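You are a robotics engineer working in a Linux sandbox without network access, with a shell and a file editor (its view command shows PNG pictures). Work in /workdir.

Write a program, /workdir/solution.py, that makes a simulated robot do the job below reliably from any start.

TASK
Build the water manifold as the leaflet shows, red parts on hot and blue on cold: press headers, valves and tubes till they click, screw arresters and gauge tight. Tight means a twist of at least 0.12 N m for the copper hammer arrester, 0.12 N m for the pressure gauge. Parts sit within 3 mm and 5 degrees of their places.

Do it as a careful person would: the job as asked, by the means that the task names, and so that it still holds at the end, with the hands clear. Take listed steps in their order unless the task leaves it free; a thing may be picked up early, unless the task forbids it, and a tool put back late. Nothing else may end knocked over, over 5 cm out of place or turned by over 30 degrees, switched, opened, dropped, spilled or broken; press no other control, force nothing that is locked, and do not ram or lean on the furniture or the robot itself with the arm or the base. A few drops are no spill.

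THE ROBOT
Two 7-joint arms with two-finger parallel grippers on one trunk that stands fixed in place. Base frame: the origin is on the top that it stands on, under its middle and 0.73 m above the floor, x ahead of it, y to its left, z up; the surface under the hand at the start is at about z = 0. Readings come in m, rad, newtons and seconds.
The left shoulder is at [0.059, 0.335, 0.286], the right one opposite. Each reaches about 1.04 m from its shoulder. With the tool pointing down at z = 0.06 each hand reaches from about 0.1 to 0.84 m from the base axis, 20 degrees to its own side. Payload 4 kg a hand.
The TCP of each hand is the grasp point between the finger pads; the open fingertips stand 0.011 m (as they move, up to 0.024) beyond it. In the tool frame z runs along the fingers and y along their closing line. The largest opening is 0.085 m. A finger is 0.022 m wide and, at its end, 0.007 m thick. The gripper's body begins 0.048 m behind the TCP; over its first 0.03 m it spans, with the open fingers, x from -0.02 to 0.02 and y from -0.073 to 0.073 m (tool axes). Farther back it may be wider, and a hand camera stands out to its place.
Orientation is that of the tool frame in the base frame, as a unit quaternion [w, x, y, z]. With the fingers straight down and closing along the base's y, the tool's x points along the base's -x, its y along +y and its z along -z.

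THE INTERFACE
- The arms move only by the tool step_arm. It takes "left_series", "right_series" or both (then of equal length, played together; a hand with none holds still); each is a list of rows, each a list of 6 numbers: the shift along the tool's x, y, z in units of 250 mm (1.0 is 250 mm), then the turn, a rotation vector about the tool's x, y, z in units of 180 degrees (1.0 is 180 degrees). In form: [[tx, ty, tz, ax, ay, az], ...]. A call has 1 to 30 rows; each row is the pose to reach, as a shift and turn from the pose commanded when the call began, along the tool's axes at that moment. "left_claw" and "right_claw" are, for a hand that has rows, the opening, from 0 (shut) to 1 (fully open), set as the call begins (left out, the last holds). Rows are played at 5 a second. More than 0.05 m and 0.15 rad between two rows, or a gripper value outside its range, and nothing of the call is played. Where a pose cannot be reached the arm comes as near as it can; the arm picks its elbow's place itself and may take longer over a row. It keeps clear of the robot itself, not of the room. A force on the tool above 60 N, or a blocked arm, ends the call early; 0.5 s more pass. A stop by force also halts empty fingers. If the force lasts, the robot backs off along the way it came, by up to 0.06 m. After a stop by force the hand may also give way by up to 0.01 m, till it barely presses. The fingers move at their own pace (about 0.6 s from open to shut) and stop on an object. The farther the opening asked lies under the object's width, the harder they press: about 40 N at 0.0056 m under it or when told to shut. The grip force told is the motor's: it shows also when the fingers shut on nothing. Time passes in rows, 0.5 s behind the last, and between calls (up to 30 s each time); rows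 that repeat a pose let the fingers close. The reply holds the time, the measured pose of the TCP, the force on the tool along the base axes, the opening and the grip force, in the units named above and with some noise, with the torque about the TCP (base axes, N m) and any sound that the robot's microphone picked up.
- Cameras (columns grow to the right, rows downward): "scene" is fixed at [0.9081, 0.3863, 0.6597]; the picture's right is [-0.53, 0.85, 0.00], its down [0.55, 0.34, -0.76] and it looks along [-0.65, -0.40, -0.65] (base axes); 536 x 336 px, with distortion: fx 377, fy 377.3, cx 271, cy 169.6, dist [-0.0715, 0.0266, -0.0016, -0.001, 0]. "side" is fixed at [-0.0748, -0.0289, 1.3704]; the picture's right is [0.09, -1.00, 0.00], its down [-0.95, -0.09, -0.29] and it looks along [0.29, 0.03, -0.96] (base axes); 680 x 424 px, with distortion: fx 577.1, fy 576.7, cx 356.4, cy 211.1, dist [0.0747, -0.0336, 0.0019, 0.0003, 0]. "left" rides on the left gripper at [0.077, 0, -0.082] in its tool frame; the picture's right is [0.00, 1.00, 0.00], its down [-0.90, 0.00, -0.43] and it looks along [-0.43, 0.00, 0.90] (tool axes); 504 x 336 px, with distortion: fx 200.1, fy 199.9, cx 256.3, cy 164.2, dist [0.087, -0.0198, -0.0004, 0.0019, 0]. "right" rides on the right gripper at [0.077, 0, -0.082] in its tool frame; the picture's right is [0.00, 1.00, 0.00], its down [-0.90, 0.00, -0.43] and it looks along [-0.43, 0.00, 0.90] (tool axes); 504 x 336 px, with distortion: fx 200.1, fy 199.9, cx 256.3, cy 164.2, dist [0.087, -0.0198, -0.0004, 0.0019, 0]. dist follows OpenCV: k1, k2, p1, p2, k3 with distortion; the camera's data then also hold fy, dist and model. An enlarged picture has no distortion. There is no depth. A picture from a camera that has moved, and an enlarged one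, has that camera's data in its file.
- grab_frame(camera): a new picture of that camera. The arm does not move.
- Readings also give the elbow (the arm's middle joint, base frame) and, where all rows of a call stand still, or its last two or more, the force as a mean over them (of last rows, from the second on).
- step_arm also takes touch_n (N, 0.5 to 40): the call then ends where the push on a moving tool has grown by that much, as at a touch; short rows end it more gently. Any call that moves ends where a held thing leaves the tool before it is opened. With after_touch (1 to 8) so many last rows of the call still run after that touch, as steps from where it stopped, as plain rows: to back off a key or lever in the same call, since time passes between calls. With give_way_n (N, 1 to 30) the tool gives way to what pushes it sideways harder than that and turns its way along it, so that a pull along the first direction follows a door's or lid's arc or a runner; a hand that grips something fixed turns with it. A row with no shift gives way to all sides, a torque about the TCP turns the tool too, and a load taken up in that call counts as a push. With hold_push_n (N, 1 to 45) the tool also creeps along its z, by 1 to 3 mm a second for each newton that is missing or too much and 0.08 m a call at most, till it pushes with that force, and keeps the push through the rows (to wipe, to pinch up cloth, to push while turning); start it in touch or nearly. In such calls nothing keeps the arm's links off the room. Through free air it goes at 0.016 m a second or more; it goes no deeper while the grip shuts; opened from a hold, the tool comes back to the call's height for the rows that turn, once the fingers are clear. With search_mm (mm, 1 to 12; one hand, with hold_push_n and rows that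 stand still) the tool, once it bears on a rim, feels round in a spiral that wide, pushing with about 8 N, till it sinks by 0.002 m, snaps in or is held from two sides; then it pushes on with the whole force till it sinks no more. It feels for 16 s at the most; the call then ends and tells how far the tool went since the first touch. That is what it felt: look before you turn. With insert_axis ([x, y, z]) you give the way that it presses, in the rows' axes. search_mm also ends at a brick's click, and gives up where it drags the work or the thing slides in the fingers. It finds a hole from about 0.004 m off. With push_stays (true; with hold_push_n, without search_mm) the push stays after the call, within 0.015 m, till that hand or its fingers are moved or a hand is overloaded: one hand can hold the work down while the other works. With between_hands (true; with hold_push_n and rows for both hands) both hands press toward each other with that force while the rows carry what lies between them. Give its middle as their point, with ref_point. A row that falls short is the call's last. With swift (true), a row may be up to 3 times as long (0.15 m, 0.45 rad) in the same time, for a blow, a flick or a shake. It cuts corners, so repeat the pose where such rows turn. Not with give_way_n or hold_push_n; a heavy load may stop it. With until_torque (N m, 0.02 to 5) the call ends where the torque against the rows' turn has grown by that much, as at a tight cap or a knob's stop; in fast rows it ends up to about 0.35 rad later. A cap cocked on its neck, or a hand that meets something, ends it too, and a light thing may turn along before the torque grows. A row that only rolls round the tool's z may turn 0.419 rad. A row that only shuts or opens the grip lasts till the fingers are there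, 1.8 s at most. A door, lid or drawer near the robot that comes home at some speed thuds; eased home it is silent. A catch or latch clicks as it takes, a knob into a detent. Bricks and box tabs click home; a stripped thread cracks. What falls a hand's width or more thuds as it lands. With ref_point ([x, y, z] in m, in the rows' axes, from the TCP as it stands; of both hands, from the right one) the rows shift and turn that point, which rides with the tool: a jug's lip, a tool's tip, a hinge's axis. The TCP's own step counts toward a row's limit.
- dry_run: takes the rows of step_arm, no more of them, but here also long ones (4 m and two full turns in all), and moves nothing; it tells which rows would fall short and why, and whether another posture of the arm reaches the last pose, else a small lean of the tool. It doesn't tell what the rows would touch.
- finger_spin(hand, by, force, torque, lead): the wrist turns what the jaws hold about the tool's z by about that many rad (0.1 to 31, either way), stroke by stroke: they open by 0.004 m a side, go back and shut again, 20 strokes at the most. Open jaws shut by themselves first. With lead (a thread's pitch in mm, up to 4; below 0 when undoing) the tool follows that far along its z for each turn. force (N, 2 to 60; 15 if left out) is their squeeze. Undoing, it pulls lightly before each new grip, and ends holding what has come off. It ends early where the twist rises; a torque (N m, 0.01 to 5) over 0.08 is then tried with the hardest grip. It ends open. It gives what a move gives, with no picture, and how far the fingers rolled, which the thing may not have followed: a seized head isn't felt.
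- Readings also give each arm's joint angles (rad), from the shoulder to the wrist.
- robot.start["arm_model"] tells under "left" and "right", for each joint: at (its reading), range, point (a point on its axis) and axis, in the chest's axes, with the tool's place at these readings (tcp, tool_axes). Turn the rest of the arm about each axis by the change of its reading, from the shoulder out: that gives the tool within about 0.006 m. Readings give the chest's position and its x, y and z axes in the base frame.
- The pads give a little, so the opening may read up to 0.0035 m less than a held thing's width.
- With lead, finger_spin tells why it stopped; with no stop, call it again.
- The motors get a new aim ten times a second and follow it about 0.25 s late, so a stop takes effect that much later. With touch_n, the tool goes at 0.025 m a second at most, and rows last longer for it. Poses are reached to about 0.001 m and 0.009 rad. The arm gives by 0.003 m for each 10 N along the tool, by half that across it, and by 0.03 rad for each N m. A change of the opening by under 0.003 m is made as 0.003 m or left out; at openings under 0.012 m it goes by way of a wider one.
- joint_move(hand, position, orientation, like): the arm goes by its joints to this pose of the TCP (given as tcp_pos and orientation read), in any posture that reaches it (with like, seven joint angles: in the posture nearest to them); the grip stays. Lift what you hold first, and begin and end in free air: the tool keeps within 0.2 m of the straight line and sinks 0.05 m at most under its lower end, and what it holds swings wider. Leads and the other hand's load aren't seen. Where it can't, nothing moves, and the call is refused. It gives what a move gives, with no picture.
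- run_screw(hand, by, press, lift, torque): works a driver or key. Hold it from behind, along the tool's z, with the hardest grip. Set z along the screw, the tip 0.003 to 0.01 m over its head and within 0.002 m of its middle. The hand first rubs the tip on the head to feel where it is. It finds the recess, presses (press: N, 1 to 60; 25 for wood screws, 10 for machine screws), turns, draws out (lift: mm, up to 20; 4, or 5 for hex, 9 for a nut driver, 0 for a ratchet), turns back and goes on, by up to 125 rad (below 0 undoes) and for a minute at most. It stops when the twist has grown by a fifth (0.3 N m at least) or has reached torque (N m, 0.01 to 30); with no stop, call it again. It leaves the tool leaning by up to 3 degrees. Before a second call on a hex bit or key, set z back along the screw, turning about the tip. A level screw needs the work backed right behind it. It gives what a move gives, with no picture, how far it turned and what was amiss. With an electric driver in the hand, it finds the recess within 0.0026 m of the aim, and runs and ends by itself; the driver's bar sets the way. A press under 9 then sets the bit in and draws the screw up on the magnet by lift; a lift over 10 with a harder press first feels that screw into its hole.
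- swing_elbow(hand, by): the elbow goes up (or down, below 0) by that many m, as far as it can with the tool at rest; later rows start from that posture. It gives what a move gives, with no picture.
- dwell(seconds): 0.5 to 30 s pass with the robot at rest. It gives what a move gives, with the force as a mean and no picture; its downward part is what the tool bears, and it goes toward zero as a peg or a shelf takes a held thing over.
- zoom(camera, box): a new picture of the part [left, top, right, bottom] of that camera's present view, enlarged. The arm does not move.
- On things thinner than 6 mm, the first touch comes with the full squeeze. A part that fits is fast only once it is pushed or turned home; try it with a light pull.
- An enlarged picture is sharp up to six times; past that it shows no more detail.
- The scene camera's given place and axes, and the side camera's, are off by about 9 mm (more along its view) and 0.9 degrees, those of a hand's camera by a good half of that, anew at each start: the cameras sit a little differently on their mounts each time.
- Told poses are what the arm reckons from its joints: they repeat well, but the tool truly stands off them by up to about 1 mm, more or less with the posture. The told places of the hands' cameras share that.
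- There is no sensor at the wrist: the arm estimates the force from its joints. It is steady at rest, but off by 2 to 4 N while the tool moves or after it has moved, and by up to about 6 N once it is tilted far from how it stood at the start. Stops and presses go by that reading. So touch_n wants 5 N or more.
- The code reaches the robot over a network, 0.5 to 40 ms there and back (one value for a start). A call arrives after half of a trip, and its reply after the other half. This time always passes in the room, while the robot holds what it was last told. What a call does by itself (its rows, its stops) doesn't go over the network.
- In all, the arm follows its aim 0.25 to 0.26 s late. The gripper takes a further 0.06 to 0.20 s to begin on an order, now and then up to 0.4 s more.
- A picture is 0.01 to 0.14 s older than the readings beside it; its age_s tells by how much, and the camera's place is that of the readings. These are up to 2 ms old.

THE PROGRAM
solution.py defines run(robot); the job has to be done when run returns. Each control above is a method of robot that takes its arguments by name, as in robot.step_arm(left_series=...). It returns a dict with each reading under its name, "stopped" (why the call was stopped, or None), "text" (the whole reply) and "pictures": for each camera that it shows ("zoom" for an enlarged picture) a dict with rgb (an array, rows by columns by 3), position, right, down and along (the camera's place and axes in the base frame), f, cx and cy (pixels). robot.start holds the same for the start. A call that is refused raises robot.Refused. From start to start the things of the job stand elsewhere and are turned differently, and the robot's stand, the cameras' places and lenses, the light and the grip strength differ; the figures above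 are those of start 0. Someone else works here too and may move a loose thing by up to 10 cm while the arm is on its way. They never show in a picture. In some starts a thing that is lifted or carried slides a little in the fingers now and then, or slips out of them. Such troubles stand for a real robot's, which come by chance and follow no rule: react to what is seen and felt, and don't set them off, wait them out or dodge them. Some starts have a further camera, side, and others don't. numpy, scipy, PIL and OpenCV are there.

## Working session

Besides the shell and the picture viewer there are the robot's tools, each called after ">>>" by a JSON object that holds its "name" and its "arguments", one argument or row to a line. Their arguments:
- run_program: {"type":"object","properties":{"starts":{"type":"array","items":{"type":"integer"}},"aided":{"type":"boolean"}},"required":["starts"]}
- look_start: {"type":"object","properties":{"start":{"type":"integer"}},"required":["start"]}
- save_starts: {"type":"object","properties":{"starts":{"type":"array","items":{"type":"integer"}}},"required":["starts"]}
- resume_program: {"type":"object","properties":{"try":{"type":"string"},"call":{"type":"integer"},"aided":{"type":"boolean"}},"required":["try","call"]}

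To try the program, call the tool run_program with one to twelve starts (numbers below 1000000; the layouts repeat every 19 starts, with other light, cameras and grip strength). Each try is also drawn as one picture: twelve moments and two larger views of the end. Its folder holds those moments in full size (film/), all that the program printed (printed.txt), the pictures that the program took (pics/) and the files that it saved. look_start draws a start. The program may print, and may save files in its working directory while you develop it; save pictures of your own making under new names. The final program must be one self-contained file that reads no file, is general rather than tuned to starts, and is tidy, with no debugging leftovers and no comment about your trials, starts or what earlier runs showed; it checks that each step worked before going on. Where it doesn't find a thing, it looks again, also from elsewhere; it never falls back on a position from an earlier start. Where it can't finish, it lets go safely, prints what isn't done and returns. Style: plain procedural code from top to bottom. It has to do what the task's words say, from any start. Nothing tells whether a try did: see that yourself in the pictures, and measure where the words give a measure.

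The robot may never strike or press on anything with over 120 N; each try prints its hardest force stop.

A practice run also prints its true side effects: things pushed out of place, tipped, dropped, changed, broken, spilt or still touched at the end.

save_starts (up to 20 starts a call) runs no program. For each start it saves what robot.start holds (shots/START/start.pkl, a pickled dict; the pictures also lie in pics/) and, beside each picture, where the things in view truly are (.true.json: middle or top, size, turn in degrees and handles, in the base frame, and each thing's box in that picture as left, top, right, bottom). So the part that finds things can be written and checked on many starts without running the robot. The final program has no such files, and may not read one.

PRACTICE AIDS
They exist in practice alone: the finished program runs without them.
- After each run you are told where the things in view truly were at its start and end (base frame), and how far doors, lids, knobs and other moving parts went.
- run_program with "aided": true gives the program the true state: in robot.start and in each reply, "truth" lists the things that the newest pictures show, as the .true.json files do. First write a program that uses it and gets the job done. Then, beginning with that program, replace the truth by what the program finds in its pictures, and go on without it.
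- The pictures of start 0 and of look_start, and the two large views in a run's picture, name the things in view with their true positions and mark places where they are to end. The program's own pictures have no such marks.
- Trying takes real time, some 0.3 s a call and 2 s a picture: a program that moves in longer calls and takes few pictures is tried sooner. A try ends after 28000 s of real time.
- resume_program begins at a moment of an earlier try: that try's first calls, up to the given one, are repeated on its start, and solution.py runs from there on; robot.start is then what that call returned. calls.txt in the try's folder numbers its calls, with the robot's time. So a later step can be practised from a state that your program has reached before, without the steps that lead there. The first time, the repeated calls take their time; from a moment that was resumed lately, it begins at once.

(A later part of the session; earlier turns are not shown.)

>>> {"name": "run_program", "arguments": {
  "starts": [5012,5015,5017,5028,5029,5031,5034,5050,5053,5023,5024,5025],
  "aided": true
}}

```text
start 5012: the program ran to its end; ended at 1408 s after 444 calls; force stops 0; side effects: mf cold valve3 is still touched; picture: runs/026_start5012/film.png
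truly, at the start (base frame, m): hot water header middle [0.407, 0.577, 0.015], turned -88.0 degrees; cold water header middle [0.487, 0.407, 0.026], turned -88.0 degrees; copper hammer arrester middle [0.477, 0.676, 0.014], turned -105.0 degrees; copper hammer arrester middle [0.347, 0.234, 0.014], turned -170.0 degrees; pressure gauge middle [0.1, 0.111, 0.024], turned 56.0 degrees; blue handled valve middle [0.143, 0.32, 0.011], turned 165.0 degrees; blue handled valve middle [0.096, 0.221, 0.011], turned -110.0 degrees; blue handled valve middle [0.464, 0.12, 0.011], turned -141.0 degrees; red handled valve middle [0.126, 0.479, 0.011], turned 20.0 degrees; red handled valve middle [0.172, 0.585, 0.011], turned 72.0 degrees; red handled valve middle [0.097, 0.691, 0.011], turned 25.0 degrees; red tube middle [0.24, 0.742, 0.051], turned -90.0 degrees; red tube middle [0.3, 0.742, 0.051], turned -90.0 degrees; red tube middle [0.36, 0.742, 0.051], turned -90.0 degrees; blue tube middle [0.24, 0.112, 0.051], turned -90.0 degrees; blue tube middle [0.3, 0.112, 0.051], turned -90.0 degrees
truly, at the end (base frame, m): hot water header middle [0.242, 0.427, 0.044], turned -90.0 degrees; cold water header middle [0.328, 0.427, 0.044], turned -90.0 degrees; copper hammer arrester middle [0.242, 0.344, 0.102], turned 3.0 degrees; copper hammer arrester middle [0.328, 0.372, 0.102], turned -145.0 degrees; pressure gauge middle [0.328, 0.317, 0.076], turned -36.0 degrees; blue handled valve middle [0.322, 0.427, 0.082], turned -91.0 degrees; blue handled valve middle [0.322, 0.482, 0.082], turned -89.0 degrees; blue handled valve middle [0.158, 0.593, 0.391], turned -157.0 degrees; red handled valve middle [0.126, 0.479, 0.011], turned 20.0 degrees; red handled valve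 middle [0.172, 0.585, 0.011], turned 72.0 degrees; red handled valve middle [0.097, 0.691, 0.011], turned 25.0 degrees; red tube middle [0.24, 0.742, 0.051], turned -90.0 degrees; red tube middle [0.3, 0.742, 0.051], turned -90.0 degrees; red tube middle [0.36, 0.742, 0.051], turned -90.0 degrees; blue tube middle [0.24, 0.112, 0.051], turned -90.0 degrees; blue tube middle [0.3, 0.112, 0.051], turned -90.0 degrees
Trying again: the left arm was stopped on its way: stopped (left hand): the arm was blocked (hand on the robot's body); the commanded pose is now the measured one
Trying again: the left arm was stopped on its way: stopped (left hand): the held thing left the tool; the commanded pose is now the measured one
Stopped: the blue valve was not found again
Not done: blue valve 3, red valve 1, red valve 2, red valve 3, blue tube 1, blue tube 2, blue tube 3, red tube 1, red tube 2, red tube 3

start 5015: the program ran to its end; ended at 1361 s after 553 calls; force stops 0; side effects: none; picture: runs/026_start5015/film.png
truly, at the start (base frame, m): hot water header middle [0.383, 0.43, 0.026], turned -90.0 degrees; cold water header middle [0.467, 0.426, 0.026], turned -94.0 degrees; copper hammer arrester middle [0.077, 0.62, 0.014], turned -78.0 degrees; copper hammer arrester middle [0.3, 0.178, 0.014], turned 175.0 degrees; pressure gauge middle [0.485, 0.087, 0.024], turned -130.0 degrees; blue handled valve middle [0.182, 0.318, 0.011], turned -13.0 degrees; blue handled valve middle [0.234, 0.048, 0.011], turned -179.0 degrees; blue handled valve middle [0.43, 0.227, 0.011], turned -78.0 degrees; red handled valve middle [0.117, 0.504, 0.011], turned 21.0 degrees; red handled valve middle [0.181, 0.389, 0.011], turned -11.0 degrees; red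 handled valve middle [0.389, 0.612, 0.011], turned 152.0 degrees; red tube middle [0.24, 0.742, 0.051], turned -90.0 degrees; red tube middle [0.3, 0.742, 0.051], turned -90.0 degrees; red tube middle [0.36, 0.742, 0.051], turned -90.0 degrees; blue tube middle [0.24, 0.112, 0.051], turned -90.0 degrees; blue tube middle [0.3, 0.112, 0.051], turned -90.0 degrees
truly, at the end (base frame, m): hot water header middle [0.242, 0.427, 0.044], turned -90.0 degrees; cold water header middle [0.328, 0.427, 0.044], turned -90.0 degrees; copper hammer arrester middle [0.242, 0.344, 0.102], turned -119.0 degrees; copper hammer arrester middle [0.328, 0.372, 0.102], turned 91.0 degrees; pressure gauge middle [0.328, 0.317, 0.076], turned -98.0 degrees; blue handled valve middle [0.322, 0.427, 0.082], turned -90.0 degrees; blue handled valve middle [0.322, 0.537, 0.082], turned -91.0 degrees; blue handled valve middle [0.322, 0.482, 0.082], turned -90.0 degrees; red handled valve middle [0.236, 0.509, 0.082], turned -89.0 degrees; red handled valve middle [0.236, 0.4, 0.082], turned -91.0 degrees; red handled valve middle [0.236, 0.454, 0.082], turned -90.0 degrees; red tube middle [0.242, 0.399, 0.139], turned -151.0 degrees; red tube middle [0.242, 0.454, 0.139], turned -61.0 degrees; red tube middle [0.242, 0.509, 0.139], turned -61.0 degrees; blue tube middle [0.328, 0.537, 0.139], turned -30.0 degrees; blue tube middle [0.328, 0.427, 0.139], turned 30.0 degrees
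The manifold is built.

start 5017: the program ran to its end; ended at 1568 s after 636 calls; force stops 0; side effects: none; picture: runs/026_start5017/film.png
truly, at the start (base frame, m): hot water header middle [0.396, -0.002, 0.026], turned -86.0 degrees; cold water header middle [0.458, 0.004, 0.026], turned -90.0 degrees; copper hammer arrester middle [0.49, 0.236, 0.014], turned -125.0 degrees; copper hammer arrester middle [0.405, -0.32, 0.014], turned -41.0 degrees; pressure gauge middle [0.311, -0.219, 0.024], turned -48.0 degrees; blue handled valve middle [0.104, -0.125, 0.011], turned -135.0 degrees; blue handled valve middle [0.099, -0.216, 0.011], turned -12.0 degrees; blue handled valve middle [0.297, -0.371, 0.011], turned -156.0 degrees; red handled valve middle [0.459, 0.33, 0.011], turned -108.0 degrees; red handled valve middle [0.161, 0.217, 0.011], turned 172.0 degrees; red handled valve middle [0.151, 0.111, 0.011], turned 2.0 degrees; red tube middle [0.24, 0.342, 0.051], turned -90.0 degrees; red tube middle [0.3, 0.342, 0.051], turned -90.0 degrees; red tube middle [0.36, 0.342, 0.051], turned -90.0 degrees; blue tube middle [0.24, -0.288, 0.051], turned -90.0 degrees; blue tube middle [0.3, -0.288, 0.051], turned -90.0 degrees
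truly, at the end (base frame, m): hot water header middle [0.242, 0.027, 0.044], turned -90.0 degrees; cold water header middle [0.328, 0.027, 0.044], turned -90.0 degrees; copper hammer arrester middle [0.242, -0.056, 0.102], turned -148.0 degrees; copper hammer arrester middle [0.328, -0.028, 0.102], turned -84.0 degrees; pressure gauge middle [0.328, -0.083, 0.076], turned -42.0 degrees; blue handled valve middle [0.322, 0.027, 0.082], turned -90.0 degrees; blue handled valve middle [0.322, 0.082, 0.082], turned -90.0 degrees; blue handled valve middle [0.322, 0.137, 0.082], turned -89.0 degrees; red handled valve middle [0.236, 0.11, 0.082], turned -90.0 degrees; red handled valve middle [0.236, 0.054, 0.082], turned -89.0 degrees; red handled valve middle [0.236, -0.001, 0.082], turned -90.0 degrees; red tube middle [0.242, -0.001, 0.139], turned -90.0 degrees; red tube middle [0.242, 0.054, 0.139], turned 179.0 degrees; red tube middle [0.242, 0.109, 0.139], turned -121.0 degrees; blue tube middle [0.328, 0.137, 0.139], turned -31.0 degrees; blue tube middle [0.328, 0.027, 0.139], turned -121.0 degrees
Trying again: the left arm was stopped on its way: stopped (left hand): the held thing left the tool; the commanded pose is now the measured one
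The manifold is built.

start 5028: the program ran to its end; ended at 1426 s after 584 calls; force stops 0; side effects: none; picture: runs/026_start5028/film.png
truly, at the start (base frame, m): hot water header middle [0.423, 0.171, 0.026], turned -92.0 degrees; cold water header middle [0.482, 0.216, 0.026], turned -92.0 degrees; copper hammer arrester middle [0.167, 0.416, 0.014], turned -7.0 degrees; copper hammer arrester middle [0.43, -0.047, 0.014], turned 105.0 degrees; pressure gauge middle [0.489, -0.151, 0.024], turned 155.0 degrees; blue handled valve middle [0.119, -0.049, 0.011], turned 117.0 degrees; blue handled valve middle [0.146, 0.19, 0.011], turned 109.0 degrees; blue handled valve middle [0.526, -0.057, 0.011], turned -2.0 degrees; red handled valve middle [0.321, 0.483, 0.011], turned 100.0 degrees; red handled valve middle [0.426, 0.437, 0.011], turned -44.0 degrees; red handled valve middle [0.521, 0.495, 0.011], turned 166.0 degrees; red tube middle [0.24, 0.542, 0.051], turned -90.0 degrees; red tube middle [0.3, 0.542, 0.051], turned -90.0 degrees; red tube middle [0.36, 0.542, 0.051], turned -90.0 degrees; blue tube middle [0.24, -0.088, 0.051], turned -90.0 degrees; blue tube middle [0.3, -0.088, 0.051], turned -90.0 degrees
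truly, at the end (base frame, m): hot water header middle [0.242, 0.227, 0.044], turned -90.0 degrees; cold water header middle [0.328, 0.227, 0.044], turned -90.0 degrees; copper hammer arrester middle [0.242, 0.144, 0.102], turned -95.0 degrees; copper hammer arrester middle [0.328, 0.172, 0.102], turned 123.0 degrees; pressure gauge middle [0.328, 0.117, 0.076], turned -172.0 degrees; blue handled valve middle [0.322, 0.282, 0.082], turned -90.0 degrees; blue handled valve middle [0.322, 0.227, 0.082], turned -91.0 degrees; blue handled valve middle [0.322, 0.337, 0.082], turned -89.0 degrees; red handled valve middle [0.236, 0.2, 0.082], turned -91.0 degrees; red handled valve middle [0.236, 0.254, 0.082], turned -90.0 degrees; red handled valve middle [0.236, 0.31, 0.082], turned -91.0 degrees; red tube middle [0.242, 0.199, 0.139], turned -150.0 degrees; red tube middle [0.242, 0.254, 0.139], turned -89.0 degrees; red tube middle [0.242, 0.309, 0.139], turned -89.0 degrees; blue tube middle [0.328, 0.337, 0.139], turned -59.0 degrees; blue tube middle [0.328, 0.227, 0.139], turned -90.0 degrees
The manifold is built.

start 5029: the program ran to its end; ended at 1721 s after 643 calls; force stops 0; side effects: none; picture: runs/026_start5029/film.png
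truly, at the start (base frame, m): hot water header middle [0.394, 0.057, 0.015], turned 86.0 degrees; cold water header middle [0.471, 0.227, 0.026], turned -90.0 degrees; copper hammer arrester middle [0.402, 0.385, 0.014], turned 88.0 degrees; copper hammer arrester middle [0.183, 0.12, 0.014], turned -80.0 degrees; pressure gauge middle [0.464, -0.155, 0.024], turned 11.0 degrees; blue handled valve middle [0.303, -0.004, 0.011], turned -66.0 degrees; blue handled valve middle [0.172, -0.152, 0.011], turned -52.0 degrees; blue handled valve middle [0.354, -0.161, 0.011], turned 7.0 degrees; red handled valve middle [0.167, 0.32, 0.011], turned -19.0 degrees; red handled valve middle [0.457, 0.422, 0.011], turned 168.0 degrees; red handled valve middle [0.1, 0.505, 0.011], turned 18.0 degrees; red tube middle [0.24, 0.542, 0.051], turned -90.0 degrees; red tube middle [0.3, 0.542, 0.051], turned -90.0 degrees; red tube middle [0.36, 0.542, 0.051], turned -90.0 degrees; blue tube middle [0.24, -0.088, 0.051], turned -90.0 degrees; blue tube middle [0.3, -0.088, 0.051], turned -90.0 degrees
truly, at the end (base frame, m): hot water header middle [0.242, 0.227, 0.044], turned -90.0 degrees; cold water header middle [0.328, 0.227, 0.044], turned -90.0 degrees; copper hammer arrester middle [0.242, 0.145, 0.102], turned -146.0 degrees; copper hammer arrester middle [0.328, 0.172, 0.102], turned -36.0 degrees; pressure gauge middle [0.328, 0.117, 0.076], turned 44.0 degrees; blue handled valve middle [0.322, 0.227, 0.082], turned -89.0 degrees; blue handled valve middle [0.322, 0.337, 0.082], turned -89.0 degrees; blue handled valve middle [0.322, 0.282, 0.082], turned -91.0 degrees; red handled valve middle [0.236, 0.2, 0.082], turned -91.0 degrees; red handled valve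 middle [0.236, 0.254, 0.082], turned -88.0 degrees; red handled valve middle [0.236, 0.309, 0.082], turned -90.0 degrees; red tube middle [0.242, 0.2, 0.139], turned -150.0 degrees; red tube middle [0.242, 0.255, 0.139], turned -90.0 degrees; red tube middle [0.242, 0.31, 0.139], turned -150.0 degrees; blue tube middle [0.328, 0.337, 0.139], turned -30.0 degrees; blue tube middle [0.328, 0.227, 0.139], turned -89.0 degrees
Trying again: the red valve sits turned in the fingers
The manifold is built.

start 5031: the program ran to its end; ended at 1249 s after 379 calls; force stops 0; side effects: none; picture: runs/026_start5031/film.png
truly, at the start (base frame, m): hot water header middle [0.407, 0.577, 0.015], turned -88.0 degrees; cold water header middle [0.487, 0.407, 0.026], turned -88.0 degrees; copper hammer arrester middle [0.477, 0.676, 0.014], turned -105.0 degrees; copper hammer arrester middle [0.347, 0.234, 0.014], turned -170.0 degrees; pressure gauge middle [0.1, 0.111, 0.024], turned 56.0 degrees; blue handled valve middle [0.143, 0.32, 0.011], turned 165.0 degrees; blue handled valve middle [0.096, 0.221, 0.011], turned -110.0 degrees; blue handled valve middle [0.464, 0.12, 0.011], turned -141.0 degrees; red handled valve middle [0.126, 0.479, 0.011], turned 20.0 degrees; red handled valve middle [0.172, 0.585, 0.011], turned 72.0 degrees; red handled valve middle [0.097, 0.691, 0.011], turned 25.0 degrees; red tube middle [0.24, 0.742, 0.051], turned -90.0 degrees; red tube middle [0.3, 0.742, 0.051], turned -90.0 degrees; red tube middle [0.36, 0.742, 0.051], turned -90.0 degrees; blue tube middle [0.24, 0.112, 0.051], turned -90.0 degrees; blue tube middle [0.3, 0.112, 0.051], turned -90.0 degrees
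truly, at the end (base frame, m): hot water header middle [0.242, 0.427, 0.044], turned -90.0 degrees; cold water header middle [0.328, 0.427, 0.044], turned -90.0 degrees; copper hammer arrester middle [0.242, 0.344, 0.102], turned -60.0 degrees; copper hammer arrester middle [0.328, 0.372, 0.102], turned -139.0 degrees; pressure gauge middle [0.328, 0.317, 0.076], turned -38.0 degrees; blue handled valve middle [0.397, 0.639, 0.011], turned 22.0 degrees; blue handled valve middle [0.096, 0.221, 0.011], turned -110.0 degrees; blue handled valve middle [0.464, 0.12, 0.011], turned -141.0 degrees; red handled valve middle [0.126, 0.479, 0.011], turned 20.0 degrees; red handled valve middle [0.172, 0.585, 0.011], turned 72.0 degrees; red handled valve middle [0.097, 0.691, 0.011], turned 25.0 degrees; red tube middle [0.24, 0.742, 0.051], turned -90.0 degrees; red tube middle [0.3, 0.742, 0.051], turned -90.0 degrees; red tube middle [0.36, 0.742, 0.051], turned -90.0 degrees; blue tube middle [0.24, 0.112, 0.051], turned -90.0 degrees; blue tube middle [0.3, 0.112, 0.051], turned -90.0 degrees
Trying again: the left arm was stopped on its way: stopped (left hand): the held thing left the tool; the commanded pose is now the measured one
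Trying again: the left arm was stopped on its way: stopped (left hand): the arm was blocked (hand on the robot's body); the commanded pose is now the measured one
Trying again: the blue valve slipped out of the fingers
Stopped: the blue valve was not found again
Not done: blue valve 1, blue valve 2, blue valve 3, red valve 1, red valve 2, red valve 3, blue tube 1, blue tube 2, blue tube 3, red tube 1, red tube 2, red tube 3

start 5034: the program ran to its end; ended at 1427 s after 571 calls; force stops 0; side effects: none; picture: runs/026_start5034/film.png
truly, at the start (base frame, m): hot water header middle [0.383, 0.43, 0.026], turned -90.0 degrees; cold water header middle [0.467, 0.426, 0.026], turned -94.0 degrees; copper hammer arrester middle [0.077, 0.62, 0.014], turned -78.0 degrees; copper hammer arrester middle [0.3, 0.178, 0.014], turned 175.0 degrees; pressure gauge middle [0.485, 0.087, 0.024], turned -130.0 degrees; blue handled valve middle [0.182, 0.318, 0.011], turned -13.0 degrees; blue handled valve middle [0.234, 0.048, 0.011], turned -179.0 degrees; blue handled valve middle [0.43, 0.227, 0.011], turned -78.0 degrees; red handled valve middle [0.117, 0.504, 0.011], turned 21.0 degrees; red handled valve middle [0.181, 0.389, 0.011], turned -11.0 degrees; red handled valve middle [0.389, 0.612, 0.011], turned 152.0 degrees; red tube middle [0.24, 0.742, 0.051], turned -90.0 degrees; red tube middle [0.3, 0.742, 0.051], turned -90.0 degrees; red tube middle [0.36, 0.742, 0.051], turned -90.0 degrees; blue tube middle [0.24, 0.112, 0.051], turned -90.0 degrees; blue tube middle [0.3, 0.112, 0.051], turned -90.0 degrees
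truly, at the end (base frame, m): hot water header middle [0.242, 0.427, 0.044], turned -90.0 degrees; cold water header middle [0.328, 0.427, 0.044], turned -90.0 degrees; copper hammer arrester middle [0.242, 0.344, 0.102], turned 1.0 degrees; copper hammer arrester middle [0.328, 0.372, 0.102], turned 91.0 degrees; pressure gauge middle [0.328, 0.317, 0.076], turned -132.0 degrees; blue handled valve middle [0.322, 0.427, 0.082], turned -89.0 degrees; blue handled valve middle [0.322, 0.537, 0.082], turned -91.0 degrees; blue handled valve middle [0.322, 0.482, 0.082], turned -90.0 degrees; red handled valve middle [0.236, 0.509, 0.082], turned -90.0 degrees; red handled valve middle [0.236, 0.399, 0.082], turned -90.0 degrees; red handled valve middle [0.236, 0.455, 0.082], turned -91.0 degrees; red tube middle [0.242, 0.399, 0.139], turned -60.0 degrees; red tube middle [0.242, 0.454, 0.139], turned 179.0 degrees; red tube middle [0.242, 0.509, 0.139], turned -61.0 degrees; blue tube middle [0.328, 0.537, 0.139], turned -30.0 degrees; blue tube middle [0.328, 0.482, 0.139], turned -90.0 degrees
The manifold is built.

start 5050: the program ran to its end; ended at 1850 s after 722 calls; force stops 0; side effects: none; picture: runs/026_start5050/film.png
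truly, at the start (base frame, m): hot water header middle [0.407, 0.577, 0.015], turned -88.0 degrees; cold water header middle [0.487, 0.407, 0.026], turned -88.0 degrees; copper hammer arrester middle [0.477, 0.676, 0.014], turned -105.0 degrees; copper hammer arrester middle [0.347, 0.234, 0.014], turned -170.0 degrees; pressure gauge middle [0.1, 0.111, 0.024], turned 56.0 degrees; blue handled valve middle [0.143, 0.32, 0.011], turned 165.0 degrees; blue handled valve middle [0.096, 0.221, 0.011], turned -110.0 degrees; blue handled valve middle [0.464, 0.12, 0.011], turned -141.0 degrees; red handled valve middle [0.126, 0.479, 0.011], turned 20.0 degrees; red handled valve middle [0.172, 0.585, 0.011], turned 72.0 degrees; red handled valve middle [0.097, 0.691, 0.011], turned 25.0 degrees; red tube middle [0.24, 0.742, 0.051], turned -90.0 degrees; red tube middle [0.3, 0.742, 0.051], turned -90.0 degrees; red tube middle [0.36, 0.742, 0.051], turned -90.0 degrees; blue tube middle [0.24, 0.112, 0.051], turned -90.0 degrees; blue tube middle [0.3, 0.112, 0.051], turned -90.0 degrees
truly, at the end (base frame, m): hot water header middle [0.242, 0.427, 0.044], turned -90.0 degrees; cold water header middle [0.328, 0.427, 0.044], turned -90.0 degrees; copper hammer arrester middle [0.242, 0.344, 0.102], turned 20.0 degrees; copper hammer arrester middle [0.328, 0.372, 0.102], turned -150.0 degrees; pressure gauge middle [0.328, 0.317, 0.076], turned -35.0 degrees; blue handled valve middle [0.322, 0.427, 0.082], turned -90.0 degrees; blue handled valve middle [0.322, 0.482, 0.082], turned -90.0 degrees; blue handled valve middle [0.322, 0.537, 0.082], turned -91.0 degrees; red handled valve middle [0.236, 0.455, 0.082], turned -91.0 degrees; red handled valve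 middle [0.236, 0.399, 0.082], turned -90.0 degrees; red handled valve middle [0.236, 0.509, 0.082], turned -90.0 degrees; red tube middle [0.242, 0.399, 0.139], turned -60.0 degrees; red tube middle [0.242, 0.454, 0.139], turned -59.0 degrees; red tube middle [0.242, 0.509, 0.139], turned -60.0 degrees; blue tube middle [0.328, 0.537, 0.139], turned -30.0 degrees; blue tube middle [0.328, 0.482, 0.139], turned -90.0 degrees
Trying again: the left arm was stopped on its way: stopped (left hand): the held thing left the tool; the commanded pose is now the measured one
Trying again: the left arm was stopped on its way: stopped (left hand): the held thing left the tool; the commanded pose is now the measured one
Trying again: the left arm was stopped on its way: stopped (left hand): the held thing left the tool; the commanded pose is now the measured one
The manifold is built.

start 5053: the program ran to its end; ended at 1412 s after 557 calls; force stops 0; side effects: none; picture: runs/026_start5053/film.png
truly, at the start (base frame, m): hot water header middle [0.383, 0.43, 0.026], turned -90.0 degrees; cold water header middle [0.467, 0.426, 0.026], turned -94.0 degrees; copper hammer arrester middle [0.077, 0.62, 0.014], turned -78.0 degrees; copper hammer arrester middle [0.3, 0.178, 0.014], turned 175.0 degrees; pressure gauge middle [0.485, 0.087, 0.024], turned -130.0 degrees; blue handled valve middle [0.182, 0.318, 0.011], turned -13.0 degrees; blue handled valve middle [0.234, 0.048, 0.011], turned -179.0 degrees; blue handled valve middle [0.43, 0.227, 0.011], turned -78.0 degrees; red handled valve middle [0.117, 0.504, 0.011], turned 21.0 degrees; red handled valve middle [0.181, 0.389, 0.011], turned -11.0 degrees; red handled valve middle [0.389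, 0.612, 0.011], turned 152.0 degrees; red tube middle [0.24, 0.742, 0.051], turned -90.0 degrees; red tube middle [0.3, 0.742, 0.051], turned -90.0 degrees; red tube middle [0.36, 0.742, 0.051], turned -90.0 degrees; blue tube middle [0.24, 0.112, 0.051], turned -90.0 degrees; blue tube middle [0.3, 0.112, 0.051], turned -90.0 degrees
truly, at the end (base frame, m): hot water header middle [0.242, 0.427, 0.044], turned -90.0 degrees; cold water header middle [0.328, 0.427, 0.044], turned -90.0 degrees; copper hammer arrester middle [0.242, 0.344, 0.102], turned 32.0 degrees; copper hammer arrester middle [0.328, 0.372, 0.102], turned 91.0 degrees; pressure gauge middle [0.328, 0.317, 0.076], turned -132.0 degrees; blue handled valve middle [0.322, 0.427, 0.082], turned -90.0 degrees; blue handled valve middle [0.322, 0.537, 0.082], turned -91.0 degrees; blue handled valve middle [0.322, 0.482, 0.082], turned -90.0 degrees; red handled valve middle [0.236, 0.509, 0.082], turned -89.0 degrees; red handled valve middle [0.236, 0.4, 0.082], turned -92.0 degrees; red handled valve middle [0.236, 0.454, 0.082], turned -90.0 degrees; red tube middle [0.242, 0.399, 0.139], turned -180.0 degrees; red tube middle [0.242, 0.454, 0.139], turned -150.0 degrees; red tube middle [0.242, 0.509, 0.139], turned -120.0 degrees; blue tube middle [0.328, 0.537, 0.139], turned -30.0 degrees; blue tube middle [0.328, 0.427, 0.139], turned -60.0 degrees
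The manifold is built.

start 5023: the program ran to its end; ended at 1373 s after 543 calls; force stops 0; side effects: none; picture: runs/026_start5023/film.png
truly, at the start (base frame, m): hot water header middle [0.404, 0.083, 0.026], turned -95.0 degrees; cold water header middle [0.473, -0.007, 0.026], turned -90.0 degrees; copper hammer arrester middle [0.115, 0.195, 0.014], turned 132.0 degrees; copper hammer arrester middle [0.445, -0.326, 0.014], turned 29.0 degrees; pressure gauge middle [0.386, -0.197, 0.024], turned -111.0 degrees; blue handled valve middle [0.116, -0.063, 0.011], turned 110.0 degrees; blue handled valve middle [0.277, -0.177, 0.011], turned 113.0 degrees; blue handled valve middle [0.131, -0.232, 0.011], turned -66.0 degrees; red handled valve middle [0.55, 0.313, 0.011], turned -115.0 degrees; red handled valve middle [0.243, 0.244, 0.011], turned -14.0 degrees; red handled valve middle [0.442, 0.34, 0.011], turned -167.0 degrees; red tube middle [0.24, 0.342, 0.051], turned -90.0 degrees; red tube middle [0.3, 0.342, 0.051], turned -90.0 degrees; red tube middle [0.36, 0.342, 0.051], turned -90.0 degrees; blue tube middle [0.24, -0.288, 0.051], turned -90.0 degrees; blue tube middle [0.3, -0.288, 0.051], turned -90.0 degrees
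truly, at the end (base frame, m): hot water header middle [0.242, 0.027, 0.044], turned -90.0 degrees; cold water header middle [0.328, 0.027, 0.044], turned -90.0 degrees; copper hammer arrester middle [0.328, -0.028, 0.102], turned -28.0 degrees; copper hammer arrester middle [0.242, -0.056, 0.102], turned -179.0 degrees; pressure gauge middle [0.328, -0.083, 0.076], turned -114.0 degrees; blue handled valve middle [0.322, 0.082, 0.082], turned -90.0 degrees; blue handled valve middle [0.322, 0.027, 0.082], turned -91.0 degrees; blue handled valve middle [0.322, 0.137, 0.082], turned -89.0 degrees; red handled valve middle [0.236, 0.109, 0.082], turned -90.0 degrees; red handled valve middle [0.236, 0.0, 0.082], turned -91.0 degrees; red handled valve middle [0.236, 0.055, 0.082], turned -91.0 degrees; red tube middle [0.242, -0.001, 0.139], turned -91.0 degrees; red tube middle [0.242, 0.054, 0.139], turned 180.0 degrees; red tube middle [0.242, 0.109, 0.139], turned -150.0 degrees; blue tube middle [0.328, 0.137, 0.139], turned -1.0 degrees; blue tube middle [0.328, 0.082, 0.139], turned -120.0 degrees
The manifold is built.

start 5024: the program ran to its end; ended at 1491 s after 593 calls; force stops 0; side effects: none; picture: runs/026_start5024/film.png
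truly, at the start (base frame, m): hot water header middle [0.405, 0.062, 0.026], turned -91.0 degrees; cold water header middle [0.455, 0.038, 0.026], turned -90.0 degrees; copper hammer arrester middle [0.52, 0.338, 0.014], turned -3.0 degrees; copper hammer arrester middle [0.433, -0.178, 0.014], turned -80.0 degrees; pressure gauge middle [0.566, -0.283, 0.024], turned 154.0 degrees; blue handled valve middle [0.473, -0.34, 0.011], turned -38.0 degrees; blue handled valve middle [0.232, -0.343, 0.011], turned 52.0 degrees; blue handled valve middle [0.141, -0.177, 0.011], turned 14.0 degrees; red handled valve middle [0.161, 0.166, 0.011], turned 29.0 degrees; red handled valve middle [0.361, 0.286, 0.011], turned -71.0 degrees; red handled valve middle [0.183, 0.002, 0.011], turned -3.0 degrees; red tube middle [0.24, 0.342, 0.051], turned -90.0 degrees; red tube middle [0.3, 0.342, 0.051], turned -90.0 degrees; red tube middle [0.36, 0.342, 0.051], turned -90.0 degrees; blue tube middle [0.24, -0.288, 0.051], turned -90.0 degrees; blue tube middle [0.3, -0.288, 0.051], turned -90.0 degrees
truly, at the end (base frame, m): hot water header middle [0.242, 0.027, 0.044], turned -90.0 degrees; cold water header middle [0.328, 0.027, 0.044], turned -90.0 degrees; copper hammer arrester middle [0.242, -0.056, 0.102], turned 3.0 degrees; copper hammer arrester middle [0.328, -0.028, 0.102], turned 2.0 degrees; pressure gauge middle [0.328, -0.083, 0.076], turned -171.0 degrees; blue handled valve middle [0.322, 0.137, 0.082], turned -91.0 degrees; blue handled valve middle [0.322, 0.082, 0.082], turned -90.0 degrees; blue handled valve middle [0.322, 0.027, 0.082], turned -90.0 degrees; red handled valve middle [0.236, 0.054, 0.082], turned -89.0 degrees; red handled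 valve middle [0.236, 0.11, 0.082], turned -91.0 degrees; red handled valve middle [0.236, -0.001, 0.082], turned -89.0 degrees; red tube middle [0.242, -0.001, 0.139], turned -89.0 degrees; red tube middle [0.242, 0.054, 0.139], turned -179.0 degrees; red tube middle [0.242, 0.109, 0.139], turned -150.0 degrees; blue tube middle [0.328, 0.137, 0.139], turned -61.0 degrees; blue tube middle [0.328, 0.027, 0.139], turned -120.0 degrees
The manifold is built.

start 5025: the program ran to its end; ended at 1578 s after 613 calls; force stops 0; side effects: none; picture: runs/026_start5025/film.png
truly, at the start (base frame, m): hot water header middle [0.39, 0.024, 0.026], turned -85.0 degrees; cold water header middle [0.471, 0.027, 0.026], turned -90.0 degrees; copper hammer arrester middle [0.322, 0.242, 0.014], turned 151.0 degrees; copper hammer arrester middle [0.352, -0.248, 0.014], turned 2.0 degrees; pressure gauge middle [0.444, -0.32, 0.024], turned 58.0 degrees; blue handled valve middle [0.27, -0.37, 0.011], turned -155.0 degrees; blue handled valve middle [0.374, -0.162, 0.013], turned 70.0 degrees; blue handled valve middle [0.214, -0.199, 0.011], turned 32.0 degrees; red handled valve middle [0.179, 0.324, 0.011], turned 70.0 degrees; red handled valve middle [0.141, 0.182, 0.011], turned -156.0 degrees; red handled valve middle [0.446, 0.335, 0.011], turned -32.0 degrees; red tube middle [0.24, 0.342, 0.051], turned -90.0 degrees; red tube middle [0.3, 0.342, 0.051], turned -90.0 degrees; red tube middle [0.36, 0.342, 0.051], turned -90.0 degrees; blue tube middle [0.24, -0.288, 0.051], turned -90.0 degrees; blue tube middle [0.3, -0.288, 0.051], turned -90.0 degrees
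truly, at the end (base frame, m): hot water header middle [0.242, 0.027, 0.044], turned -90.0 degrees; cold water header middle [0.328, 0.027, 0.044], turned -90.0 degrees; copper hammer arrester middle [0.242, -0.056, 0.102], turned 121.0 degrees; copper hammer arrester middle [0.328, -0.028, 0.102], turned 143.0 degrees; pressure gauge middle [0.328, -0.083, 0.076], turned 128.0 degrees; blue handled valve middle [0.322, 0.137, 0.082], turned -89.0 degrees; blue handled valve middle [0.322, 0.027, 0.082], turned -90.0 degrees; blue handled valve middle [0.322, 0.082, 0.082], turned -89.0 degrees; red handled valve middle [0.236, 0.054, 0.082], turned -90.0 degrees; red handled valve middle [0.236, -0.001, 0.082], turned -89.0 degrees; red handled valve middle [0.236, 0.109, 0.082], turned -89.0 degrees; red tube middle [0.242, -0.001, 0.139], turned -90.0 degrees; red tube middle [0.242, 0.054, 0.139], turned 180.0 degrees; red tube middle [0.242, 0.109, 0.139], turned -120.0 degrees; blue tube middle [0.328, 0.137, 0.139], turned -31.0 degrees; blue tube middle [0.328, 0.082, 0.139], turned -90.0 degrees
The manifold is built.
```

```bash
cd /workdir; grep -n -B14 -A10 "robot's body" runs/026_start5012/trace.txt | cut -c1-260; grep -n -B12 -A25 "robot's body" runs/026_start5012/log.txt | cut -c1-240
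```

```text
184- 184  735.5 step_a l {'left_claw': 0.481} (241.9 344.0 150.8 | -101.3 0.2 180.0) F[-0.6, -0.3, -0.5] w40.9  
185- 185  736.9 step_a l  (242.0 344.2 194.7 | -101.3 0.2 -179.9) F[-1.6, 0.3, -1.4] w40.9  
186- 186  747.8 step_a l {'left_claw': 0.0} (241.9 344.2 194.3 | -101.3 0.2 180.0) F[-1.7, 0.3, -1.3] w0.0  
187- 187  749.1 step_a l  (242.0 343.8 244.2 | -101.3 0.2 -179.9) F[-0.8, -0.6, -1.3] w0.0  
188- 188  753.7 joint_ l  (133.4 262.9 95.5 | -118.2 32.7 155.9) F[-0.8, 1.1, -0.5] w0.0  
189- 189  754.7 step_a l  (133.9 263.0 74.7 | -118.2 32.7 155.8) F[-1.7, 1.7, -0.5] w0.0  
190- 190 zoom pic 43
191- 191  755.5 step_a l  (134.7 263.4 74.9 | -118.2 32.7 155.9) F[-0.8, 0.0, -0.8] w0.0  
192- 192  757.7 step_a l {'touch_n': 8} (134.8 263.7 31.2 | -118.3 32.7 155.8) F[0.1, 1.3, 0.4] w0.0  
193- 193  760.0 step_a l {'touch_n': 15} (144.3 301.8 31.3 | -118.2 32.7 155.9) F[-1.6, 0.9, -0.1] w0.0  
194- 194  760.8 step_a l  (143.8 298.4 31.4 | -118.2 32.7 155.9) F[-1.7, 1.2, 0.6] w0.0  
195- 195  762.0 step_a l  (143.5 298.7 72.4 | -118.2 32.6 156.0) F[-1.0, 1.0, 0.5] w0.0  
196- 196 zoom pic 44
197- 197  764.3 step_a l {'left_claw': 0.528} (144.6 297.0 71.7 | -118.6 32.6 155.8) F[1.9, 0.4, -1.4] w44.4  
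198: 198  767.6 joint_ l  (144.5 296.8 72.0 | -118.3 32.1 155.6) F[0.8, -0.5, 0.0] w44.8 stopped (left hand): the arm was blocked (hand on the robot's body); the commanded pose is now the measured on 
199- 199  768.3 step_a l  (144.6 296.9 78.0 | -118.2 32.1 155.7) F[1.7, -1.0, -0.9] w44.4  
200- 200  770.0 step_a l {'left_claw': 0.528} (144.5 297.1 78.0 | -118.3 32.1 155.6) F[1.7, -1.4, -0.8] w44.4  
201- 201  778.4 step_a l {'touch_n': 14} (162.9 210.1 186.7 | -118.2 32.1 155.7) F[-1.1, 1.3, 0.3] w44.8  
202- 202  786.8 joint_ l  (160.1 374.5 209.0 | 68.5 29.9 -179.8) F[-0.4, 0.5, -0.9] w44.8  
203- 203  788.9 step_a l  (160.1 372.8 68.3 | 68.5 30.2 -179.8) F[-2.3, -0.1, -1.0] w44.8  
204- 204 zoom pic 45
205- 205  789.7 step_a l  (160.0 372.8 68.2 | 69.1 30.0 -179.6) F[-1.7, -0.3, -1.6] w44.8  
206- 206  791.9 step_a l {'touch_n': 8} (159.6 371.6 27.8 | 68.9 30.1 -179.9) F[-2.1, -1.0, -1.2] w44.8  
207- 207  793.3 step_a l {'left_claw': 0.0} (159.6 371.7 28.0 | 69.0 30.1 -179.7) F[-1.6, -1.5, -0.6] w38.1  
208- 208  794.5 step_a l  (159.7 371.9 62.6 | 68.9 30.1 -179.9) F[-3.0, -0.2, -3.4] w38.1  
67- 170  624.8 measure arrester 0.778 0.783 (-0.3 -0.2 -0.0 | 4.0 -0.0 0.0) E[-0.7 0.3 -0.3 y-60 t0 z[0, 100]]
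68- 173  628.9 grip arrester 26.900 E[-0.7 0.3 -0.3 y-60 t0 z[0, 100]]
69- 179  644.5 hold [0.88 0.78 0.56] (-0.0 0.0 -0.0 | -0.0 0.0 -0.0) E[-0.2 -0.1 -0.4 y0 t0 z[84, 184]]
70- 179  644.5 seat red header 0.957 (0.6 -0.0 -0.0 | -0.0 0.0 -0.0) E[0.3 -0.2 -0.5 y-90 t0 z[18, 69]]
71- 181  646.8 touch arrester (0.4 -0.4 5.6 | 0.0 -0.1 -0.1)
72- 182  708.7 spin None 15.533 (242.0 344.3 152.2 | -140.6 0.3 179.8)
73- 183  734.8 spin the twist at the wrist rose to the torque asked for 2.618 (241.9 344.0 150.8 | -101.3 0.2 180.0)
74- 185  736.9 fastened arrester True E[0.1 0.3 -0.2 y3 t0 z[52, 152]]
75- 185  736.9 move blue valve push left 15.112 (134.0 262.8 31.2 | -118.1 32.6 156.0) -> (148.8 323.2 12.6 | 165.4 17.0 90.0)
76- 190  754.7 measure blue valve 0.856 0.925 (-0.5 -0.1 0.9 | -0.0 -0.3 0.1) E[-0.4 0.6 -0.2 y165 t90 z[-7, 28]]
77- 196  762.0 measure blue valve 0.912 0.920 (1.6 0.5 1.4 | -0.1 -6.6 2.0) E[0.0 1.1 -0.2 y159 t90 z[-7, 28]]
78- 196  762.0 move blue valve table left 8.280 (160.2 373.4 27.6 | -111.5 -30.0 -180.0) -> (434.8 496.5 -0.0 | 180.0 0.0 0.0)
79: 198  767.6 TROUBLE the left arm was stopped on its way: stopped (left hand): the arm was blocked (hand on the robot's body); the commanded pose is now the measured one
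80- 199  768.3 move blue valve table left 8.281 (160.2 373.4 27.6 | 68.5 30.0 180.0) -> (434.8 496.5 -0.0 | 180.0 0.0 0.0)
81- 204  788.9 measure blue valve 0.919 0.775 (-0.5 -0.2 -1.1 | -0.0 0.4 -0.1) E[-0.1 -0.1 -0.2 y159 t90 z[-7, 28]]
82- 207  793.3 grip blue valve 38.100 E[-0.1 0.9 -0.2 y158 t90 z[-7, 28]]
83- 214  813.8 set down blue valve 0.367
84- 216  817.0 move blue valve place left 0.119 (428.5 496.5 44.9 | 90.0 0.0 180.0) -> (327.8 427.8 52.0 | 180.0 -0.0 0.0)
85- 222  825.9 measure blue valve 0.898 0.885 (-0.3 -0.7 -0.0 | 0.9 0.0 0.0) E[-0.1 0.1 -0.0 y-90 t0 z[0, 60]]
86- 225  831.1 grip blue valve 38.100 E[-0.1 0.1 -0.0 y-90 t0 z[0, 60]]
87- 229  838.6 hold [0.77 0.66 0.52] (-0.0 0.0 0.0 | -0.0 0.0 0.0) E[-0.4 -0.3 -0.0 y-91 t1 z[91, 151]]
88- 229  838.6 handle 0 0.599 0.599
89- 229  838.6 seat blue header 0.898 (0.1 -1.0 -0.0 | 0.0 -0.0 -0.0) E[-0.1 -0.2 -0.5 y-90 t0 z[18, 69]]
90- 231  841.6 touch blue valve (0.0 0.1 1.3 | 0.0 0.0 0.3)
91- 232  843.5 pressed 30 snap (321.1 426.9 97.2 | 90.0 0.2 179.8) [-7.9 -1.6 30.6]
92- 238  850.6 fingertips 0.652
93- 239  852.5 pressed 38 snap (328.7 426.6 135.7 | 89.9 -0.1 179.9) [-8.1 -4.  37. ]
94- 241  854.1 fastened blue valve True E[-0.4 -0.2 -0.0 y-91 t0 z[52, 112]]
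95- 241  854.1 move blue valve table left 7.915 (107.6 216.0 26.8 | 159.9 -40.0 -180.0) -> (429.6 556.0 12.6 | 10.0 17.0 90.0)
96- 245  866.8 measure blue valve 0.923 0.953 (-0.4 -0.1 -0.9 | 0.0 0.1 -0.0) E[-0.1 -0.4 -0.2 y-110 t90 z[-7, 28]]
97- 248  871.4 grip blue valve 38.100 E[-0.1 -0.4 -0.2 y-110 t90 z[-7, 28]]
98- 254  904.8 set down blue valve -0.285
99- 256  907.0 move blue valve table left 1.718 (442.4 518.0 27.5 | -80.0 30.0 180.0) -> (434.8 526.5 -0.0 | -20.0 0.0 0.0)
100- 261  918.2 measure blue valve 0.930 0.935 (-0.8 -0.2 0.2 | -0.0 -0.2 0.1) E[-0.2 0.1 -0.2 y10 t90 z[-7, 28]]
101- 264  922.7 grip blue valve 38.100 E[0.8 0.1 -0.2 y10 t90 z[-7, 28]]
102- 269  935.9 set down blue valve -0.244
103- 271  938.5 move blue valve place left 0.634 (440.7 524.4 44.9 | 70.0 0.0 -180.0) -> (327.9 481.8 52.0 | 180.0 -0.0 0.0)
104- 276  951.7 measure blue valve 0.899 0.851 (-0.9 -1.0 -0.0 | -0.1 -0.0 -0.0) E[-0.5 -0.3 -0.0 y71 t0 z[0, 60]]
```

```bash
cd /workdir; grep -n -B10 -A16 "robot's body" runs/026_start5031/trace.txt | cut -c1-260; grep -n -B14 -A25 "robot's body" runs/026_start5031/log.txt | cut -c1-240; grep -l "robot's body" runs/*/printed.txt
```

```text
205- 205  747.4 step_a l  (241.5 344.6 244.1 | -11.0 -0.3 -180.0) F[-0.7, -0.9, -1.1] w0.0  
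206- 206  751.3 joint_ l  (135.0 263.0 74.5 | -117.9 32.8 156.0) F[0.8, -2.1, -1.0] w0.0  
207- 207 zoom pic 50
208- 208  752.2 step_a l  (135.1 262.8 74.6 | -118.4 32.8 156.1) F[0.7, -2.2, -1.5] w0.0  
209- 209  754.5 step_a l {'touch_n': 8} (134.5 263.0 31.7 | -118.4 32.9 156.0) F[0.5, -0.4, 0.0] w0.0  
210- 210  756.6 step_a l {'touch_n': 15} (144.7 302.1 31.4 | -118.4 32.8 156.1) F[0.7, -1.4, -0.3] w0.0  
211- 211  757.4 step_a l  (143.8 298.0 31.4 | -118.4 32.8 156.1) F[1.2, -0.8, -0.6] w0.0  
212- 212  758.7 step_a l  (143.8 297.8 72.4 | -118.2 32.8 156.1) F[0.1, -1.4, -2.1] w0.0  
213- 213 zoom pic 51
214- 214  761.0 step_a l {'left_claw': 0.528} (144.9 296.8 71.5 | -118.2 32.7 156.1) F[2.9, -2.9, -3.4] w44.6  
215: 215  764.3 joint_ l  (144.7 296.2 72.0 | -118.3 32.2 155.5) F[1.8, -1.5, -1.9] w45.4 stopped (left hand): the arm was blocked (hand on the robot's body); the commanded pose is now the measured on 
216- 216  765.0 step_a l  (144.7 296.0 78.3 | -118.1 32.2 155.5) F[0.6, -1.8, -1.9] w45.7  
217- 217  766.8 step_a l {'left_claw': 0.528} (144.7 295.9 78.0 | -118.3 32.2 155.5) F[0.3, -1.7, -2.1] w45.7  
218- 218  775.1 step_a l {'touch_n': 14} (163.6 209.5 186.3 | -118.3 32.1 155.4) F[-0.3, -0.9, -1.3] w45.7  
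219- 219  783.4 joint_ l  (161.9 373.7 208.7 | 67.8 30.1 -179.6) F[-2.5, -0.7, 0.5] w45.7  
220- 220  785.5 step_a l  (160.8 372.0 68.2 | 67.6 29.9 -179.9) F[-1.8, -0.8, 0.5] w45.7  
221- 221 zoom pic 52
222- 222  786.5 step_a l  (161.5 372.8 68.5 | 67.6 29.8 -179.9) F[-2.1, -0.9, 0.1] w45.7  
223- 223  788.6 step_a l {'touch_n': 8} (161.4 372.2 27.7 | 67.7 30.2 180.0) F[-1.7, -1.0, 1.0] w45.7  
224- 224  790.1 step_a l {'left_claw': 0.0} (161.5 372.4 27.8 | 67.7 29.9 -179.9) F[-1.5, -1.5, 0.9] w38.5  
225- 225  791.2 step_a l  (162.0 372.6 62.6 | 67.7 30.0 -180.0) F[-1.7, 0.2, -2.4] w38.5  
226- 226  798.3 joint_ l  (176.0 495.6 125.4 | 81.3 20.1 -156.6) F[-0.8, -0.5, -1.7] w38.5  
227- 227  800.1 joint_ l  (230.8 620.0 99.9 | 81.6 20.1 -156.2) F[-1.9, -1.3, 0.7] w38.5  
228- 228  803.9 joint_ l  (366.4 673.5 99.9 | 86.1 -34.1 -146.6) F[-1.1, -0.5, -1.1] w38.5  
229- 229  805.3 joint_ l  (421.4 548.7 100.1 | 86.2 -34.0 -146.6) F[1.2, -0.4, -0.6] w38.5  
230- 230  808.0 joint_ l  (434.2 480.3 74.0 | 106.9 -59.9 -180.0) F[-0.2, -0.5, -2.8] w38.5  
231- 231  810.0 step_a l {'touch_n': 8} (434.0 480.4 50.0 | 106.9 -59.8 -179.9) F[0.7, -1.9, 0.0] w38.2 stopped in row 2 (left hand): the force on the tool changed by as much as was asked; the commanded pose now li 
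71- 181  617.1 set down arrester -0.808
72- 183  620.0 move arrester place left 1.137 (435.3 616.7 99.1 | 120.0 0.0 180.0) -> (242.1 344.4 52.0 | 119.9 0.0 0.0)
73- 188  627.2 measure arrester 0.800 0.686 (-1.2 -0.6 -0.0 | 6.0 -0.0 -0.0) E[0.4 -0.0 -0.3 y-60 t0 z[0, 100]]
74- 191  631.3 grip arrester 26.600 E[0.4 -0.0 -0.3 y-60 t0 z[0, 100]]
75- 197  642.5 hold [0.88 0.78 0.6 ] (0.0 -0.0 -0.0 | -0.0 -0.0 -0.0) E[0.1 -0.9 -0.1 y-60 t1 z[84, 185]]
76- 197  642.5 seat red header 0.861 (0.4 -0.1 -0.0 | 0.0 -0.0 -0.0) E[0.6 -0.3 -0.5 y-90 t0 z[18, 69]]
77- 199  644.8 touch arrester (-0.1 0.2 5.5 | -0.2 -0.0 -0.0)
78- 200  708.5 spin None 17.104 (242.4 344.5 151.7 | -140.4 0.7 179.9)
79- 201  733.5 spin the twist at the wrist rose to the torque asked for 1.728 (241.5 344.6 150.7 | -11.0 -0.2 -180.0)
80- 203  735.6 fastened arrester True E[0.5 0.3 -0.2 y-60 t0 z[52, 152]]
81- 203  735.6 move blue valve push left 14.907 (134.9 262.7 31.2 | -117.9 32.6 156.0) -> (149.5 323.1 12.6 | 165.6 17.0 90.0)
82- 207  751.3 measure blue valve 0.895 0.884 (-0.0 -0.0 0.4 | -0.0 -0.3 0.1) E[-0.3 0.1 -0.2 y165 t90 z[-7, 28]]
83- 213  758.7 measure blue valve 0.879 0.882 (1.8 0.6 0.5 | -0.2 -7.6 2.3) E[-0.4 0.1 -0.2 y158 t90 z[-7, 28]]
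84- 213  758.7 move blue valve table left 7.825 (161.1 372.3 27.6 | -112.4 -30.0 -180.0) -> (435.2 496.7 -0.0 | 180.0 0.0 0.0)
85: 215  764.3 TROUBLE the left arm was stopped on its way: stopped (left hand): the arm was blocked (hand on the robot's body); the commanded pose is now the measured one
86- 216  765.0 move blue valve table left 7.826 (161.1 372.3 27.6 | 67.6 30.0 180.0) -> (435.2 496.7 -0.0 | 180.0 0.0 0.0)
87- 221  785.5 measure blue valve 0.856 0.746 (-0.3 -0.1 0.6 | 0.0 0.2 -0.1) E[0.1 0.6 -0.2 y158 t90 z[-7, 28]]
88- 224  790.1 grip blue valve 38.500 E[0.1 0.6 -0.2 y157 t90 z[-7, 28]]
89- 231  810.0 set down blue valve 0.715
90- 233  812.6 move blue valve place left 0.119 (429.0 496.7 44.9 | -90.0 0.0 180.0) -> (328.4 427.3 52.0 | -180.0 -0.0 0.0)
91- 238  830.6 measure blue valve 0.927 0.880 (-0.3 -0.2 -0.0 | 0.5 -0.0 -0.0) E[0.3 -0.1 -0.0 y-89 t0 z[0, 60]]
92- 241  835.8 grip blue valve 38.200 E[-0.7 -0.1 -0.0 y-89 t0 z[0, 60]]
93- 242  837.0 TROUBLE the blue valve slipped out of the fingers
94- 252  852.4 sightings []
95- 267  900.5 sightings [(np.float64(0.07), False, 'E[56.0 -134.0 -140.0 y-40 t3 z[139, 201]]')]
96- 302 1013.2 sightings []
97- 337 1118.1 sightings []
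98- 377 1210.7 sightings []
runs/026_start5012/printed.txt
runs/026_start5031/printed.txt
```

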